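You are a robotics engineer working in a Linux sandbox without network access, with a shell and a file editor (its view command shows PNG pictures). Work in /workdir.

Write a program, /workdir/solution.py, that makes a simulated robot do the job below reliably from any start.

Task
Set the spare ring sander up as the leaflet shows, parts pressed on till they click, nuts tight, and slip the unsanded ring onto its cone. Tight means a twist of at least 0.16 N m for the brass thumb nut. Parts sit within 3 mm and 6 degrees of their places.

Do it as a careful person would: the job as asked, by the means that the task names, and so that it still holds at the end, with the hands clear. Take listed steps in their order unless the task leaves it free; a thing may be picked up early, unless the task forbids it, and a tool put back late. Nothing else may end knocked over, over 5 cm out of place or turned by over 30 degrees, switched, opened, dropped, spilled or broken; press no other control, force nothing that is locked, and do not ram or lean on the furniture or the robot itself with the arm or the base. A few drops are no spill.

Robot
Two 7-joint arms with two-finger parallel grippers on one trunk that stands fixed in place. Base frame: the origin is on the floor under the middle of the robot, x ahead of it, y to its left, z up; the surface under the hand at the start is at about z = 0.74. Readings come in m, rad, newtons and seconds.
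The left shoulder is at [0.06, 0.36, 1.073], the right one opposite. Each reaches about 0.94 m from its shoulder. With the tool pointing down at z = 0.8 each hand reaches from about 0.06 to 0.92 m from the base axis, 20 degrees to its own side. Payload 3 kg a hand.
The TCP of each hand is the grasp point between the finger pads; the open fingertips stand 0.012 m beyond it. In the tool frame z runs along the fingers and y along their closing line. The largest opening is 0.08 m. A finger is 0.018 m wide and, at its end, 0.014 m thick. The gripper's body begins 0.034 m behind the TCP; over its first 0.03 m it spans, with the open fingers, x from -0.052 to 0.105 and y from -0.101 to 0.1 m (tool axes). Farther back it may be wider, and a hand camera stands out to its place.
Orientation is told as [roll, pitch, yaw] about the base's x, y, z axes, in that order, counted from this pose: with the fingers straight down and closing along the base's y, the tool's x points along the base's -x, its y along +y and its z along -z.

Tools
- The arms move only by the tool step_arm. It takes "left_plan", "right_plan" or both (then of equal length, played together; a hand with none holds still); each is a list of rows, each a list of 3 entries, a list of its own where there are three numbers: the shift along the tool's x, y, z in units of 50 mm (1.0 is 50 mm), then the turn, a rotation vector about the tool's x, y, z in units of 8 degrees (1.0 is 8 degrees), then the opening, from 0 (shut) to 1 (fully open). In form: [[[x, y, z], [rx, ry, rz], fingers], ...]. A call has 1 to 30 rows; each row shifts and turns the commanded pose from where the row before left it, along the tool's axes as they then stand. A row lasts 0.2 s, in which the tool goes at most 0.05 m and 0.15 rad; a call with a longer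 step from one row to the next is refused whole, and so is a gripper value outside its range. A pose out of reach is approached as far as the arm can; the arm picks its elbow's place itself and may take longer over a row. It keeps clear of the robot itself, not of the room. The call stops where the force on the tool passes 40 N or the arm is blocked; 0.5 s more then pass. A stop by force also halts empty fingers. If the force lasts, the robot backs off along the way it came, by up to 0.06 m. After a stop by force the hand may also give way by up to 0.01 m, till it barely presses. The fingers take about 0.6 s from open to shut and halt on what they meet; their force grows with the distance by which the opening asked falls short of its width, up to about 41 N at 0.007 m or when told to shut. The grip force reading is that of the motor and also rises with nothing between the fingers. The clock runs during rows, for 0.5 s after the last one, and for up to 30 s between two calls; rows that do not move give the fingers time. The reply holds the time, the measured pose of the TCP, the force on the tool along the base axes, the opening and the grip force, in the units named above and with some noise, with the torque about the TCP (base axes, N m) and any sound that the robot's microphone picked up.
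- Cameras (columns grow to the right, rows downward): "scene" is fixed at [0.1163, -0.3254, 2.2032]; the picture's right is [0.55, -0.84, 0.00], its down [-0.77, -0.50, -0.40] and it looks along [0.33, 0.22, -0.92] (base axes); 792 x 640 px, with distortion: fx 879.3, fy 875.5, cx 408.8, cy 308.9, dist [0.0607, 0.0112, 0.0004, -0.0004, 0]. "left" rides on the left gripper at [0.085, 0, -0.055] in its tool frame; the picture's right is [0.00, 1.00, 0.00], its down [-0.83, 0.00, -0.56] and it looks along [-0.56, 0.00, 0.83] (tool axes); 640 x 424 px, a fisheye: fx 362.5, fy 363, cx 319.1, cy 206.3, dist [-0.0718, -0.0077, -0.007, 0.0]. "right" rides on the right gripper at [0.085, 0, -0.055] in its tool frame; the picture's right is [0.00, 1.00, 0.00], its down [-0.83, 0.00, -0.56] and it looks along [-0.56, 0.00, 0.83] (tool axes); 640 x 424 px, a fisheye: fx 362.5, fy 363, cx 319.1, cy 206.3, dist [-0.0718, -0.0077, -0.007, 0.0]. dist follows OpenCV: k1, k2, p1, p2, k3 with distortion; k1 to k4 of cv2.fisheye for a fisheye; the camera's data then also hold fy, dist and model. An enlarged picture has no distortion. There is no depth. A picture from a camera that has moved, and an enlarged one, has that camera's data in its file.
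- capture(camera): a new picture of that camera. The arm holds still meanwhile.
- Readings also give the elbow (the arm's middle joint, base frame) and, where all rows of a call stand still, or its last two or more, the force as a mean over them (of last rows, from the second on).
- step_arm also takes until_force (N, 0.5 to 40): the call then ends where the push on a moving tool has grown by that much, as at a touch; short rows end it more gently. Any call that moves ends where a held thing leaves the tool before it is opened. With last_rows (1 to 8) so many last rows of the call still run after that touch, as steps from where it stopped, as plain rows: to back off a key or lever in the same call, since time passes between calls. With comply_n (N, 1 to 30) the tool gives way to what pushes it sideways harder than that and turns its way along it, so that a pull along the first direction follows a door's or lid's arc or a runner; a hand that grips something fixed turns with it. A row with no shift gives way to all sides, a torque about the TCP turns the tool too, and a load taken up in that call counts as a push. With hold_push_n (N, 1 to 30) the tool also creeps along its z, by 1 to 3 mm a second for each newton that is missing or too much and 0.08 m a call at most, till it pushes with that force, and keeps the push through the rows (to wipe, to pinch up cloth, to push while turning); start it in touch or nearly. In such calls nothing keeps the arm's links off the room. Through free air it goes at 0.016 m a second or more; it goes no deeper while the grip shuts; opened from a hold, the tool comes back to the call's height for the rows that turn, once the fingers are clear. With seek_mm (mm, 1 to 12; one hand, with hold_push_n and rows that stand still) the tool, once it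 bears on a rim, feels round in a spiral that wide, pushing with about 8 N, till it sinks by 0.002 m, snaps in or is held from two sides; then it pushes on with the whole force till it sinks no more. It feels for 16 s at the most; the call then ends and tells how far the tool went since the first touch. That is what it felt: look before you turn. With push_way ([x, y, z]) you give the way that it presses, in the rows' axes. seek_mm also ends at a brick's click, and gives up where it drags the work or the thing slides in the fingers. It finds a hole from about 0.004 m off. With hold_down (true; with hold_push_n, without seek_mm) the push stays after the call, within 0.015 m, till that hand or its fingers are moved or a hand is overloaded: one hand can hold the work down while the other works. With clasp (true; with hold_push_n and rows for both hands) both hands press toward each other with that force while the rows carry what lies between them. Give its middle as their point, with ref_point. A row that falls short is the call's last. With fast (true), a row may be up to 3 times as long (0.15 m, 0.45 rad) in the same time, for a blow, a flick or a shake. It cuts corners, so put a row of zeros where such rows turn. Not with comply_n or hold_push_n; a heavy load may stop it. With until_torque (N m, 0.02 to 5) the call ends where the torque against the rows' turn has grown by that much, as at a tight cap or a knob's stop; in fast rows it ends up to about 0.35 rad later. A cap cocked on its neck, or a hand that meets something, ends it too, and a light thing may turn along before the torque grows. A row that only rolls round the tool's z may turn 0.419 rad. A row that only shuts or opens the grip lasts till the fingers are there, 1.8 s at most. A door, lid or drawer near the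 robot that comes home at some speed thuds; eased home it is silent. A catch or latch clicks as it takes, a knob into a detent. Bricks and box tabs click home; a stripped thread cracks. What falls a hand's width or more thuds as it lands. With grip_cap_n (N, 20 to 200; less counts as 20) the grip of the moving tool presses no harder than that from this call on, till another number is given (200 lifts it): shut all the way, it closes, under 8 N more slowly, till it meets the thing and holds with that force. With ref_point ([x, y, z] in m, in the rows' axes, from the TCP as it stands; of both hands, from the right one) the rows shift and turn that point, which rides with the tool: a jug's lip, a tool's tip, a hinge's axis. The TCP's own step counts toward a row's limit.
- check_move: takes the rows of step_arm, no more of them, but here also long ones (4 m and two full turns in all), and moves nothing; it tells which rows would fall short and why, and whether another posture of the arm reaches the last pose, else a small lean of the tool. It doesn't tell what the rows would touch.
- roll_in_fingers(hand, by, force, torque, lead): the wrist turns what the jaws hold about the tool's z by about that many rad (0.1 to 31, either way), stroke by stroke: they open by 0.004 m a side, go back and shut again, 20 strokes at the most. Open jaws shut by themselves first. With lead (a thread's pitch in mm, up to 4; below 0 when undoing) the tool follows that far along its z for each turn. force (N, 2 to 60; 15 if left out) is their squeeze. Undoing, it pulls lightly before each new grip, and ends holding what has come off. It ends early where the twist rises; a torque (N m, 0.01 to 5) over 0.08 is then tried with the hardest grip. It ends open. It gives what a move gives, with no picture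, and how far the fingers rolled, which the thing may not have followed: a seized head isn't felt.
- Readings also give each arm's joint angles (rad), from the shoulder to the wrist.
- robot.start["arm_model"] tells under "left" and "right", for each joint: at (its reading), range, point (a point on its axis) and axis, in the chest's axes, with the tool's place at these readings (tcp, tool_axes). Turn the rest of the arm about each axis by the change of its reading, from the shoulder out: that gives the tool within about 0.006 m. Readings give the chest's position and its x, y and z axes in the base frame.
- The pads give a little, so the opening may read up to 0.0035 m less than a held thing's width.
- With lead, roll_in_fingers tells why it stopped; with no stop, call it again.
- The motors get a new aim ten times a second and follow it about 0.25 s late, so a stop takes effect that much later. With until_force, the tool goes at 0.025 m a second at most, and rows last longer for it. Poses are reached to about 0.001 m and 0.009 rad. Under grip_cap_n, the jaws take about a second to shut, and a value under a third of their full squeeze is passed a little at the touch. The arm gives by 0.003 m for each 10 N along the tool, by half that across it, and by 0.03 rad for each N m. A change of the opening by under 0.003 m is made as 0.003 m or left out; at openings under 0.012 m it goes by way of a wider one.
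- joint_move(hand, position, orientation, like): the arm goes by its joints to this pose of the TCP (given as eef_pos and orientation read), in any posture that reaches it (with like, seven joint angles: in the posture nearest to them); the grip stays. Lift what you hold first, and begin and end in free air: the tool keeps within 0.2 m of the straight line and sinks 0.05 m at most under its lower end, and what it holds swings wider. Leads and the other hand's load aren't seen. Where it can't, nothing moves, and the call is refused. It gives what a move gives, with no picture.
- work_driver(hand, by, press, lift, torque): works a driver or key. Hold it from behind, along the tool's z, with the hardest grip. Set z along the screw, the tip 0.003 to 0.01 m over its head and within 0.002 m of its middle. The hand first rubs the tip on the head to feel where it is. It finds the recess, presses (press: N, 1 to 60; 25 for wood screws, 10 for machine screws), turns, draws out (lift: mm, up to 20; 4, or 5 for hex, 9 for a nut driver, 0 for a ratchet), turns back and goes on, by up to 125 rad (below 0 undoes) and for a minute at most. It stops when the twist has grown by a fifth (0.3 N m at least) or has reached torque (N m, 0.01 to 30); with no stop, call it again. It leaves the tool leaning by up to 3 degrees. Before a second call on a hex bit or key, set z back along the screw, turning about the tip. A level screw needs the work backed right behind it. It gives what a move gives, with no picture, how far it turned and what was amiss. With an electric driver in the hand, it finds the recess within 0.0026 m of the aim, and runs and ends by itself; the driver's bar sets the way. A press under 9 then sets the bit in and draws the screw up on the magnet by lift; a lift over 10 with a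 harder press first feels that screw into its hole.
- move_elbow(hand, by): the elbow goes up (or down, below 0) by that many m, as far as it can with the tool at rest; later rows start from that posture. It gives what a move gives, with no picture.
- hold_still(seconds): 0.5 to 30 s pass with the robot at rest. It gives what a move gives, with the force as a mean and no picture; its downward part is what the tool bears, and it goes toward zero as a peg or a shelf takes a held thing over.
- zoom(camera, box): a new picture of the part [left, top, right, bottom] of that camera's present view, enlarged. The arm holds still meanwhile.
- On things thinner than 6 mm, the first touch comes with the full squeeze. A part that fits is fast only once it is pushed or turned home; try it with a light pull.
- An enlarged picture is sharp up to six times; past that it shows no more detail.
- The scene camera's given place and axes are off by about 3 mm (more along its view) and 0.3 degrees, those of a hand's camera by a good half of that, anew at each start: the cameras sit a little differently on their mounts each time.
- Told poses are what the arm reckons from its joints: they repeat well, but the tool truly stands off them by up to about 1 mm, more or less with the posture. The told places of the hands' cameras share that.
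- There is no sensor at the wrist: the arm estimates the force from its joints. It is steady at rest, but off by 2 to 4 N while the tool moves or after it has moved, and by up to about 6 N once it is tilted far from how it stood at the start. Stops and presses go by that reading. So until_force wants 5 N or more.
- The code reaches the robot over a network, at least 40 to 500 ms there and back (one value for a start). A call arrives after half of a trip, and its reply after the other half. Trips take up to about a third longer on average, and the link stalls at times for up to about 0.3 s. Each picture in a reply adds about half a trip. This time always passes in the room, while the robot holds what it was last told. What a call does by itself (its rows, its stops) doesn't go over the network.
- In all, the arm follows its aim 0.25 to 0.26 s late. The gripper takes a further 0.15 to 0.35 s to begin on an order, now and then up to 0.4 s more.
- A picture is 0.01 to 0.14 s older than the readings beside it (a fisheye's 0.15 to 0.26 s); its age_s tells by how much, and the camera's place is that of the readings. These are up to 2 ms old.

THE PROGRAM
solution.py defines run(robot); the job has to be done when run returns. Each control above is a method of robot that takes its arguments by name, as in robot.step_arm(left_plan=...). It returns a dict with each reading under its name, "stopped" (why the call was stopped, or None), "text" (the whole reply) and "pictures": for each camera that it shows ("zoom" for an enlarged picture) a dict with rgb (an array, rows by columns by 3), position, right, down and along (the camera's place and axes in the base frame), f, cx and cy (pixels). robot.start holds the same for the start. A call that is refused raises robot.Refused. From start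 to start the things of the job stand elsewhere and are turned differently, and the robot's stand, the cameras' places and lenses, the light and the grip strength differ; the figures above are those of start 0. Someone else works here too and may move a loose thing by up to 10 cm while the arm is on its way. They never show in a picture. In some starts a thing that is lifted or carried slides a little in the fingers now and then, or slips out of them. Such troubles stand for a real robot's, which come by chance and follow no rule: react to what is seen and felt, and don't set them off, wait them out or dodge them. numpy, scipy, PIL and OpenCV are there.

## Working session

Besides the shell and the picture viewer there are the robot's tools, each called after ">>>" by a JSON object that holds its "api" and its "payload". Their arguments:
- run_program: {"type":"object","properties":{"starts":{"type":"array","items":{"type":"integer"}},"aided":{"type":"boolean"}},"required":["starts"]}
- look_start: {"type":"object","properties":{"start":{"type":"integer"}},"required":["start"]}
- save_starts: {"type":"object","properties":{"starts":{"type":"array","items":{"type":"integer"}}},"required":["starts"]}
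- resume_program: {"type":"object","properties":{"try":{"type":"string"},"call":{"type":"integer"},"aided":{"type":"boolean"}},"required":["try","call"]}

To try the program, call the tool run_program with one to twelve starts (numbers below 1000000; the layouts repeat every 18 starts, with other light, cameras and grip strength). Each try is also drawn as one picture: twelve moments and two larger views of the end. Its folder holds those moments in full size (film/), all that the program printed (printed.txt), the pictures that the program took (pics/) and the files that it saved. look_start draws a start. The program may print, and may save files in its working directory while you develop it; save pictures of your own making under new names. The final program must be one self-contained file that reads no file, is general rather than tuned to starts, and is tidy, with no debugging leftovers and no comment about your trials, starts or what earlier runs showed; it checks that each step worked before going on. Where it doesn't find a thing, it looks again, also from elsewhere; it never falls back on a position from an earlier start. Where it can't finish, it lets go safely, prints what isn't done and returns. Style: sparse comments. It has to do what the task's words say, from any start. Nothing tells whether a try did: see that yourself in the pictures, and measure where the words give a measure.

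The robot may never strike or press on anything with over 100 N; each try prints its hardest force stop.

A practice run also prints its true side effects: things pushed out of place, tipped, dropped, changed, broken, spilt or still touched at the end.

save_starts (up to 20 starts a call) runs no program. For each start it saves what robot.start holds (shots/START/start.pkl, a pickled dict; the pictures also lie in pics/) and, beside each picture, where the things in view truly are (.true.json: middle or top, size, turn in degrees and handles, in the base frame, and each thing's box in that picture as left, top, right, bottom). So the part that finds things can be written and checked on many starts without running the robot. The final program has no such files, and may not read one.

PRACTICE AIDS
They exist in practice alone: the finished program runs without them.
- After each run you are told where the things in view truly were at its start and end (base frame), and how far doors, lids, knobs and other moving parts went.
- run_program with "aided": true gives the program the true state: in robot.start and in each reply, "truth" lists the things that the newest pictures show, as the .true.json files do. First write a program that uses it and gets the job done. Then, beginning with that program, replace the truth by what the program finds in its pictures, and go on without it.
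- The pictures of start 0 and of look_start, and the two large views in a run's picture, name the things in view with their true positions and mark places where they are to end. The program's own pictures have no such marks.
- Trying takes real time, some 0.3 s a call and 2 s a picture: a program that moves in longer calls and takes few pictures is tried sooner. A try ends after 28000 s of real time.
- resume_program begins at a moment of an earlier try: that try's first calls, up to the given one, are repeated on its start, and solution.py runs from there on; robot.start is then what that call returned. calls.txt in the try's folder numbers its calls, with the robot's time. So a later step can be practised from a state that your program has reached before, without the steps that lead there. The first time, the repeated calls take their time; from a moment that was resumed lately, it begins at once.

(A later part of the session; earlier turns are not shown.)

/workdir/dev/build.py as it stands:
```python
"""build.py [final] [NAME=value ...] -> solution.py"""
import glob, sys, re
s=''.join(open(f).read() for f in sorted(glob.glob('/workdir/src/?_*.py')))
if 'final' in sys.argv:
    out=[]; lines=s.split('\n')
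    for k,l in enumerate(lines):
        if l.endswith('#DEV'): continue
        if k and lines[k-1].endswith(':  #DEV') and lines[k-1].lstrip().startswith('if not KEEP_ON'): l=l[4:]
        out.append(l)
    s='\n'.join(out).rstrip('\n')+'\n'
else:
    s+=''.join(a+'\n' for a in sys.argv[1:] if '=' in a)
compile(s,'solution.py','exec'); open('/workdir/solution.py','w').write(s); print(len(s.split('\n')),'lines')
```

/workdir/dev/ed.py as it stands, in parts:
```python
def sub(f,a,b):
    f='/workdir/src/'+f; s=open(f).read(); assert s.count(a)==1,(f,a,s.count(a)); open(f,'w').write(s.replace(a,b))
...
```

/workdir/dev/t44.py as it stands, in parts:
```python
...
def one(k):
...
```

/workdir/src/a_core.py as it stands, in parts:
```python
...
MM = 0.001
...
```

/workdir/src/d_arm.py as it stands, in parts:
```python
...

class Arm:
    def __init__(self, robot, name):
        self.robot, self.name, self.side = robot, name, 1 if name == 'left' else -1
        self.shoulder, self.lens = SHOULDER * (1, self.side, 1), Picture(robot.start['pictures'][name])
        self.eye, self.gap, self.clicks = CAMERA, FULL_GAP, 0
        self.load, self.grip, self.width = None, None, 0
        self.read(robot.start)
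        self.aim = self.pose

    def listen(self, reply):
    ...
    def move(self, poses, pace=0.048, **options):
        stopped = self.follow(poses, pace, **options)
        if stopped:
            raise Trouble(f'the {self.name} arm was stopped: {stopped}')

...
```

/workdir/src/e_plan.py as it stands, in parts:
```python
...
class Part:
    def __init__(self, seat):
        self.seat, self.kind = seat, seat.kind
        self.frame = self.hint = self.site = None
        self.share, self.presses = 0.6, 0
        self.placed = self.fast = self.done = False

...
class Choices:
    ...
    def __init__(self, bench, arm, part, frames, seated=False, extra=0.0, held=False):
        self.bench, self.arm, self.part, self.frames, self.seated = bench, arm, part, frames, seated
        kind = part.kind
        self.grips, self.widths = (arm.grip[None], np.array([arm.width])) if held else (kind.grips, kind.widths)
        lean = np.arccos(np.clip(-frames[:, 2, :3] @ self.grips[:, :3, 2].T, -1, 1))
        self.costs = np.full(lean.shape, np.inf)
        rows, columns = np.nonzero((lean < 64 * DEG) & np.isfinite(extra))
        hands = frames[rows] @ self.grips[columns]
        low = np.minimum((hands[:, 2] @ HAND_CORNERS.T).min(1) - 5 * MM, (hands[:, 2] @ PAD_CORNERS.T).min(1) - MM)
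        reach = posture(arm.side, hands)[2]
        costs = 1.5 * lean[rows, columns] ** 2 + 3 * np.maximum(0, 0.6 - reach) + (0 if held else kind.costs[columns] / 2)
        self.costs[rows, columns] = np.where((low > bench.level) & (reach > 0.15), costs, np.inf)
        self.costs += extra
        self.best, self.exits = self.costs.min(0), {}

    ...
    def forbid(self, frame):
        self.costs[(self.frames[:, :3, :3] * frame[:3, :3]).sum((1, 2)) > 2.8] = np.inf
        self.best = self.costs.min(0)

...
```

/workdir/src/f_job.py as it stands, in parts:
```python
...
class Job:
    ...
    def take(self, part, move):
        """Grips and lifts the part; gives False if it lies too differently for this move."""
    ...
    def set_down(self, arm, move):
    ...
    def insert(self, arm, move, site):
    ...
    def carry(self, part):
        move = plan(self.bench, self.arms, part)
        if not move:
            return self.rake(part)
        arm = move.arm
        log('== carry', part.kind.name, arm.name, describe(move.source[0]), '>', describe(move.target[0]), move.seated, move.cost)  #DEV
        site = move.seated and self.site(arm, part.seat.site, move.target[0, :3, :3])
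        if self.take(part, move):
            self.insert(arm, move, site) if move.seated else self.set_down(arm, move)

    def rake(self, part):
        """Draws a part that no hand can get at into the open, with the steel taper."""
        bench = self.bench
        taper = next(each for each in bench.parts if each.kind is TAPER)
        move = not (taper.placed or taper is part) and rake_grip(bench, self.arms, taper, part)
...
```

```bash
cd /workdir/dev && export OMP_NUM_THREADS=1 OPENBLAS_NUM_THREADS=1; cat tool.py | head -30; cat t44.py; cat drops.py; (timeout 550 python mock.py 3 > /tmp/m3.txt 2>&1 &) ; time timeout 560 python t44.py 2>&1 | cut -c1-170 | tail -70; cat /tmp/m3.txt | tail -5
```

```text
import sys, json, glob, os, time, pickle
import numpy as np, cv2
np.set_printoptions(precision=2, suppress=True, linewidth=170)
def build(parts='abcdefghz'):
    return ''.join(open(f).read() for f in sorted(glob.glob('/workdir/src/?_*.py')) if os.path.basename(f)[0] in parts)
open('/workdir/dev/sol.py','w').write(build())
sys.path.insert(0,'/workdir/dev')
from sol import *
def load(path, eye=None):
    if '*' in path: path=sorted(glob.glob(path))[0][:-4]
    d=json.load(open(path+'.json')); d['rgb']=cv2.imread(path+'.png')[:,:,::-1].copy()
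    p=Picture(d); p.name=path.split('/')[-1]
    if eye is not None: p.frame=p.told@nudge(np.array(eye))
    return p
def draw(p, solids, im=None, col=(0,255,0), step=0.0008, hide=True):
    im=np.clip(p.rgb,0,255).astype(np.uint8).copy() if im is None else im
    for sh,T in solids:
        pts,_=Sight(p,sh,None,[s for s in solids if s[0] is not sh] if hide else [],step).edges(T,p.frame)
        for u in p.pixels(apply(T,pts)): im[int(round(u[1])),int(round(u[0]))]=col
    return im
def sheet(ims, cols, out='/tmp/m.png', scale=1):
    ims=[cv2.resize(i,None,fx=scale,fy=scale,interpolation=cv2.INTER_AREA) if scale!=1 else i for i in ims]
    h=max(i.shape[0] for i in ims)+3; w=max(i.shape[1] for i in ims)+3
    W=np.zeros((h*((len(ims)+cols-1)//cols),w*cols,3),np.uint8)
    for k,i in enumerate(ims): W[k//cols*h:k//cols*h+i.shape[0],k%cols*w:k%cols*w+i.shape[1]]=i
    cv2.imwrite(out,W[:,:,::-1])
def crop(p,im,c,r,size=480):
    u=p.pixels(np.array([c]))[0]; k=r*p.focal[0]/length(c-p.frame[:3,3])
    M=np.array([[size/2/k,0,size/2-u[0]*size/2/k],[0,size/2/k,size/2-u[1]*size/2/k]])
    return cv2.warpAffine(im,M,(size,size),flags=cv2.INTER_LINEAR)
from drops import *
import t11
from t11 import FA,desc
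from multiprocessing import Pool
R=records(); F=pickle.load(open('/tmp/rec.pkl','rb'))
def scene(k):
    d=R[k]; b=Bench(); b.motor=np.array(d['motor']); b.leaflets=[np.array(x) for x in d['leaflets']]; i=d['index']
    for j,p in enumerate(b.parts):
        p.placed=j<i; p.frame=b.motor@p.seat.frame if j<i else None if p.seat.pocket is None else b.motor@p.seat.pocket
    p=b.parts[i]; p.frame=F[k][0].copy(); return b,p
def one(k):
    b,p=scene(k); arms=[FA(1),FA(-1)]; t0=time.time()
    s=f"{k}:{p.kind.name.split()[-1][:5]} {' '.join('%d'%x for x in (p.frame-b.motor)[:3,3]*1000)} t{R[k]['true']['tilt']}:"; ok=0
    try:
        for _ in range(7):
            m=plan(b,arms,p)
            if not m:
                if R[k]['index']>=10: raise Trouble('no grip')
                s+=' rake'+str(t11.rake(b,arms,p,0).count('@')); continue
            a=m.arm; arms.sort(key=lambda x:x is not a); s+=' carry'
            a.gap=a.opening=m.width+SPARE; b.route(a,m.source[-1]); a.pose=m.source[-1]; a.load=p; a.grip=m.grip; a.opening=m.width; p.frame=None
            b.route(a,shifted(m.target[0],p.seat.way*(p.seat.depth+.014)+p.seat.aside) if m.seated else m.target[-1])
            a.load=None; a.pose=m.target[-1]; p.frame=m.frame if m.seated else p.kind.lying(m.frame,b.level)
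            if m.seated: ok=1; break
        else: s+=' ENDLESS'
    except Trouble as e: s+=f' TROUBLE {e}'
    return ok,R[k]['index'],s+(f' [{time.time()-t0:.0f}s]' if time.time()-t0>20 else '')
if __name__=='__main__':
    sel=[int(a) for a in sys.argv[1:]] or [k for k in range(len(R)) if k not in (31,73)]
    with Pool(2) as p: out=p.map(one,sel,1)
    print(sum(o[0] for o in out),len(out))
    print(' | '.join(o[2] for o in sorted(out) if not o[0] or not o[2].endswith(': carry')))
from show import *
def records():
    out=[]
    for f in sorted(glob.glob('/workdir/runs/015_*/drops.jsonl')):
        for l in open(f):
            d=json.loads(l); d['run']=f.split('/')[3]
            if len(d['pics'])==3: out.append(d)
    return out
def setup(d):
    b=Bench(); b.motor=np.array(d['motor']); b.leaflets=[np.array(x) for x in d['leaflets']]
    for p,f in zip(b.parts,d['frames']): p.frame=None if f is None else np.array(f)
    ps=[]
    for x in d['pics']:
        p=load(pic_path(d['run'],x['n'])); p.frame=np.array(x['cam']); p.hand=np.array(x['hand']); p.hiders=hand_solids(p.hand,.08); ps.append(p)
    return b,b.parts[d['index']],ps,np.array(d['true']['centre'])
multiprocessing.pool.RemoteTraceback: 
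"""
Traceback (most recent call last):
  File "/workdir/dev/t44.py", line 21, in one
    a.gap=a.opening=m.width+SPARE; b.route(a,m.source[-1]); a.pose=m.source[-1]; a.load=p; a.grip=m.grip; a.opening=m.width; p.frame=None
                                   ~~~~~~~^^^^^^^^^^^^^^^^
  File "/workdir/dev/sol.py", line 984, in route
    start, gaps = arm.aim, [arm.gap] + [arm.opening] * (abs(arm.gap - arm.opening) > 2 * MM)
                                       ~~~~~~~~~~~~~~^~~~~~~~~~~~~~~~~~~~~~~~~~~~~~~~~~~~~~~
TypeError: can't multiply sequence by non-int of type 'numpy.bool'
"""

The above exception was the direct cause of the following exception:

Traceback (most recent call last):
  File "/workdir/dev/t44.py", line 30, in <module>
    with Pool(2) as p: out=p.map(one,sel,1)
                           ~~~~~^^^^^^^^^^^
TypeError: can't multiply sequence by non-int of type 'numpy.bool'
             ~~~~~~~~~~~~~~~~^^^^^^^^^^^^^^^^^^^^^^^^^^^^^^^^^^^^^^^^^^^^^^^^
  File "/workdir/dev/sol.py", line 984, in route
    start, gaps = arm.aim, [arm.gap] + [arm.opening] * (abs(arm.gap - arm.opening) > 2 * MM)
                                       ~~~~~~~~~~~~~~^~~~~~~~~~~~~~~~~~~~~~~~~~~~~~~~~~~~~~~
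TypeError: can't multiply sequence by non-int of type 'numpy.bool'
real	3m16.378s
user	5m1.852s
sys	0m1.801s
```

```bash
cd /workdir/dev && export OMP_NUM_THREADS=1 OPENBLAS_NUM_THREADS=1
python - <<'E'
from ed import *
sub('e_plan.py',"""        start, gaps = arm.aim, [arm.gap] + [arm.opening] * (abs(arm.gap - arm.opening) > 2 * MM)
""","""        start, gaps = arm.aim, [arm.gap, arm.opening] if abs(arm.gap - arm.opening) > 2 * MM else [arm.gap]
""")
sub('e_plan.py',"""        self.share, self.presses = 0.6, 0
""","""        self.share, self.presses, self.failures = 0.6, 0, []
""")
sub('e_plan.py',"""        self.costs[rows, columns] = np.where(""","""        for failed, hand in part.failures:
            costs += 0.7 * (failed is arm) * alike(hands, hand)
        self.costs[rows, columns] = np.where(""")
sub('e_plan.py',"""        self.costs[(self.frames[:, :3, :3] * frame[:3, :3]).sum((1, 2)) > 2.8] = np.inf""","""        self.costs[alike(self.frames, frame)] = np.inf""")
sub('d_arm.py','''class Arm:
''','''def alike(frames, frame):
    """Which frames are turned much as that one."""
    return (frames[:, :3, :3] * frame[:3, :3]).sum((1, 2)) > 2.8


class Arm:
''')
sub('f_job.py',"""        site = move.seated and self.site(arm, part.seat.site, move.target[0, :3, :3])
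        if self.take(part, move):
            self.insert(arm, move, site) if move.seated else self.set_down(arm, move)
""","""        try:
            site = move.seated and self.site(arm, part.seat.site, move.target[0, :3, :3])
            if self.take(part, move):
                self.insert(arm, move, site) if move.seated else self.set_down(arm, move)
        except Trouble:
            part.failures += [(arm, move.source[0]), (arm, move.target[0])]
            raise
""")
E
(timeout 570 python mock.py 3 > /tmp/m3.txt 2>&1 &) ; sleep 3; time timeout 570 python t44.py 2>&1 | fold -w 4000 | tail -30; cat /tmp/m3.txt | tail -5
```

```text
76 92
11:cover 251 265 19 t0: TROUBLE no rake | 58:nut -121 151 7 t180: rake2 TROUBLE no rake [33s] | 47:nut -109 13 8 t180: rake4 TROUBLE no rake [78s] | 3:flang -92 178 5 t0: rake2 TROUBLE no rake [84s] | 74:drum 172 -71 26 t90: TROUBLE no rake | 90:colla -28 74 11 t22: TROUBLE there is no free way for the hand | 28:taper -87 -154 8 t95: TROUBLE no grip | 91:cone -1 -305 9 t96: TROUBLE no grip | 43:ring 102 -299 14 t90: TROUBLE no grip | 55:ring -1 -271 14 t90: TROUBLE no grip | 80:ring 81 -522 14 t90: TROUBLE no grip | 8:ring 36 -204 5 t0: TROUBLE no grip | 92:ring 44 -228 4 t180: TROUBLE no grip | 20:ring 25 -271 10 t90: TROUBLE no grip | 44:ring 31 -183 6 t180: TROUBLE no grip | 67:ring 23 -277 10 t90: TROUBLE no grip | 0:capac -44 147 12 t90: carry carry carry | 10:capac -95 147 10 t90: carry carry carry | 21:capac 62 294 12 t90: carry carry | 29:capac -18 364 13 t90: carry carry carry | 34:capac -225 367 20 t90: carry carry carry | 45:capac -274 53 13 t90: carry carry | 57:capac 7 233 15 t0: carry carry carry | 68:capac -37 143 14 t180: rake2 carry carry carry [26s] | 83:capac -103 449 12 t90: carry carry | 30:nut 20 72 11 t90: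 rake2 carry carry [30s] | 46:nut -10 113 9 t44: rake1 carry | 36:nut 103 208 11 t90: carry carry | 13:flang -175 272 11 t180: rake1 carry | 87:drum 268 219 26 t90: rake1 carry carry | 89:flang 240 166 4 t180: rake1 carry | 17:colla -7 154 5 t0: rake1 carry | 63:colla 144 375 13 t90: carry carry | 79:cone -69 -280 8 t97: carry carry | 9:ring 27 -329 10 t90: carry carry
3 done [1, 1, 1, 1, 1, 1, 1, 1, 1, 1, 1, 1, 1, 1] sim 1043 calls 336 pics 97 cpu 90
real	4m52.718s
user	8m41.880s
sys	0m2.332s
```

```bash
cd /workdir/runs; grep -l "slipped\|left the tool" */log.txt; for r in $(grep -l "slipped\|left the tool" */log.txt); do echo == $r; grep -B4 -A4 "slipped" $r | cut -c1-150; done | head -70
```

```text
013_start16/log.txt
013_start3/log.txt
013_start7/log.txt
014_start14/log.txt
015_start11/log.txt
015_start28/log.txt
016_start31/log.txt
016_start35/log.txt
== 013_start16/log.txt
136 approach left -0.19 side [-0.00 0.03 0.00] of 10 F [-0.30 -2.10 0.10] False
137 gripped 25.9 for 26.0
140 HEARD [heard: thud]
140 STOPPED stopped in row 5 (left hand): the held thing left the tool; the commanded pose is now the measured one
140 TROUBLE capacitor it slipped out of the fingers
140 == find capacitor
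141 local [[0.18 [595.6 489.0]] [0.18 [595.6 489.0]] [0.16 [595.6 489.0]]]
141 fit capacitor [70] share 0.43 moved [-1.02 4.15 0.14] [0.00 0.00 -15.1] true-est [-284.6 -84.2 -3.69]
141 fit capacitor [70] share 0.43 moved [-1.02 4.15 0.14] [0.00 0.00 -15.1] true-est [-284.6 -84.2 -3.69]
--
207 approach left -0.14 side [0.57 0.24 -0.02] of 10 F [-0.80 0.10 -0.60] False
209 gripped 47.0 for 46.8
214 HEARD [heard: thud]
214 STOPPED stopped in row 12 (left hand): the held thing left the tool; the commanded pose is now the measured one
214 TROUBLE capacitor cover it slipped out of the fingers
214 == find capacitor cover
217 local [[0.67 [808.5 256.7]] [0.67 [808.5 256.7]] [0.65 [805.5 256.7]]]
217 fit capacitor cover [98] share 0.36 moved [-3.30 -0.88 0.11] [0.00 0.00 3.76] true-est [0.80 2.18 -2.06]
217 fit capacitor cover [98] share 0.36 moved [-1.01 1.74 -0.02] [0.00 0.00 3.62] true-est [-1.49 -0.44 -1.93]
== 013_start3/log.txt
291 approach left 0.64 side [-0.34 0.01 -0.00] of 10 F [0.00 1.10 2.20] False
293 gripped 47.1 for 46.8
295 STOPPED stopped in row 4 (left hand): the held thing left the tool; the commanded pose is now the measured one
295 TROUBLE capacitor cover the left arm was stopped: stopped in row 4 (left hand): the held thing left the tool; the commanded pose is now the measur
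297 TROUBLE capacitor cover it slipped out of the fingers
297 == find capacitor cover
300 local [[0.30 [581.4 524.3]] [0.30 [581.4 524.3]] [0.28 [581.4 524.3]]]
300 fit capacitor cover [128] share 0.31 moved [10.3 -9.31 -0.35] [0.00 0.00 -0.18] true-est [50.3 -135.0 -0.59]
300 fit capacitor cover [128] share 0.23 moved [8.41 5.96 -0.17] [0.00 0.00 -0.08] true-est [52.2 -150.3 -0.77]
== 013_start7/log.txt
1745 approach left 8.47 side [0.07 -0.00 -0.71] of 8 F [0.10 0.50 -1.70] True
1748 approach left 7.57 side [0.20 -0.00 -0.70] of 8 F [0.40 0.90 -1.60] True
1749 HEARD [heard: thud]
1749 STOPPED stopped in row 3 (right hand): the held thing left the tool; the commanded pose is now the measured one
1749 TROUBLE steel taper it slipped out of the fingers
1749 == find steel taper
1751 local [[0.36 [736.3 -125.6]]]
1751 fit steel taper [488] share 0.43 moved [-10.6 -23.8 -0.04] [0.00 0.00 -3.42] true-est [12.3 14.4 19.7]
1751 fit steel taper [488] share 0.58 moved [-0.95 -2.95 -0.12] [0.00 0.00 -2.45] true-est [2.65 -6.45 19.8]
== 014_start14/log.txt
89 fit capacitor [45] share 0.93 moved [0.75 0.28 -0.28] [0.00 0.00 0.33 -0.00 -0.00 -0.01] true-est [0.35 1.08 0.70]
93 approach left 0.40 side [0.24 0.08 -0.00] of 10 F [-0.50 1.00 0.10] False
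95 gripped 32.0 for 32.0
97 STOPPED stopped in row 4 (left hand): the held thing left the tool; the commanded pose is now the measured one
97 TROUBLE capacitor it slipped out of the fingers
97 == find capacitor
99 spots [0.75 0.34 0.82] [[0.70 [750.6 340.6]] [0.70 [750.6 340.6]] [0.69 [747.6 343.6]]]
102 local [[0.68 [749.6 342.6]] [0.68 [749.6 342.6]] [0.67 [749.6 342.6]]]
102 fit capacitor [54] share 0.94 moved [1.16 -1.28 -0.13] [0.00 0.00 1.88 -0.00 -0.00 -0.00] true-est [0.22 -0.35 0.52]
--
115 STOPPED stopped in row 7 (left hand): the held thing left the tool; the commanded pose is now the measured one
115 TROUBLE capacitor the left arm was stopped: stopped in row 7 (left hand): the held thing left the tool; the commanded pose is now the measured one
115 fit capacitor [62] share 0.35 moved [-2.43 0.23 -0.24] [0.23 0.07 0.51 -0.00 -0.00 -0.01] true-est [2.75 1.81 -60.3]
115 fit capacitor [62] share 0.47 moved [-3.50 0.22 -1.17] [0.54 -5.58 0.34 0.00 0.00 -0.00] true-est [3.67 2.34 -61.3]
120 TROUBLE capacitor it slipped out of the fingers
120 == find capacitor
122 spots [0.70 0.29 0.82] [[0.80 [696.6 289.6]] [0.80 [696.6 289.6]] [0.80 [696.6 289.6]]]
125 local [[0.63 [698.6 288.6]] [0.63 [698.6 288.6]] [0.61 [695.6 291.6]]]
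125 fit capacitor [68] share 0.85 moved [-0.99 1.78 0.02] [0.00 0.00 0.46 0.00 0.00 -0.00] true-est [0.36 0.59 0.38]
== 015_start11/log.txt
524 approach left 0.06 side [0.64 -0.42 -0.02] of 10 F [-0.90 1.10 -0.20] False
525 STOPPED stopped in row 1 (right hand): the force on the tool passed its limit at 40 N (the readings are from after the stop); the commanded pose i
525 gripped 27.2 for 28.6
526 STOPPED stopped in row 2 (right hand): the held thing left the tool; the commanded pose is now the measured one
526 TROUBLE clamp ring it slipped out of the fingers
526 == carry unsanded ring right 90/0 > 90/0 True 0.56
528 fit unsanded ring [249] share 0.90 moved [-0.18 0.99 -0.04] [0.00 0.00 -0.16 -0.00 -0.00 -0.00] true-est [0.15 0.95 -0.69]
532 approach left -0.29 side [-0.35 -0.65 -0.00] of 10 F [0.40 1.40 0.50] False
533 gripped 21.2 for 22.3
```

```bash
cd /workdir && python dev/build.py "KEEP_ON=False" && rm -rf src_019 && cp -r src src_019
```

```text
1787 lines
```

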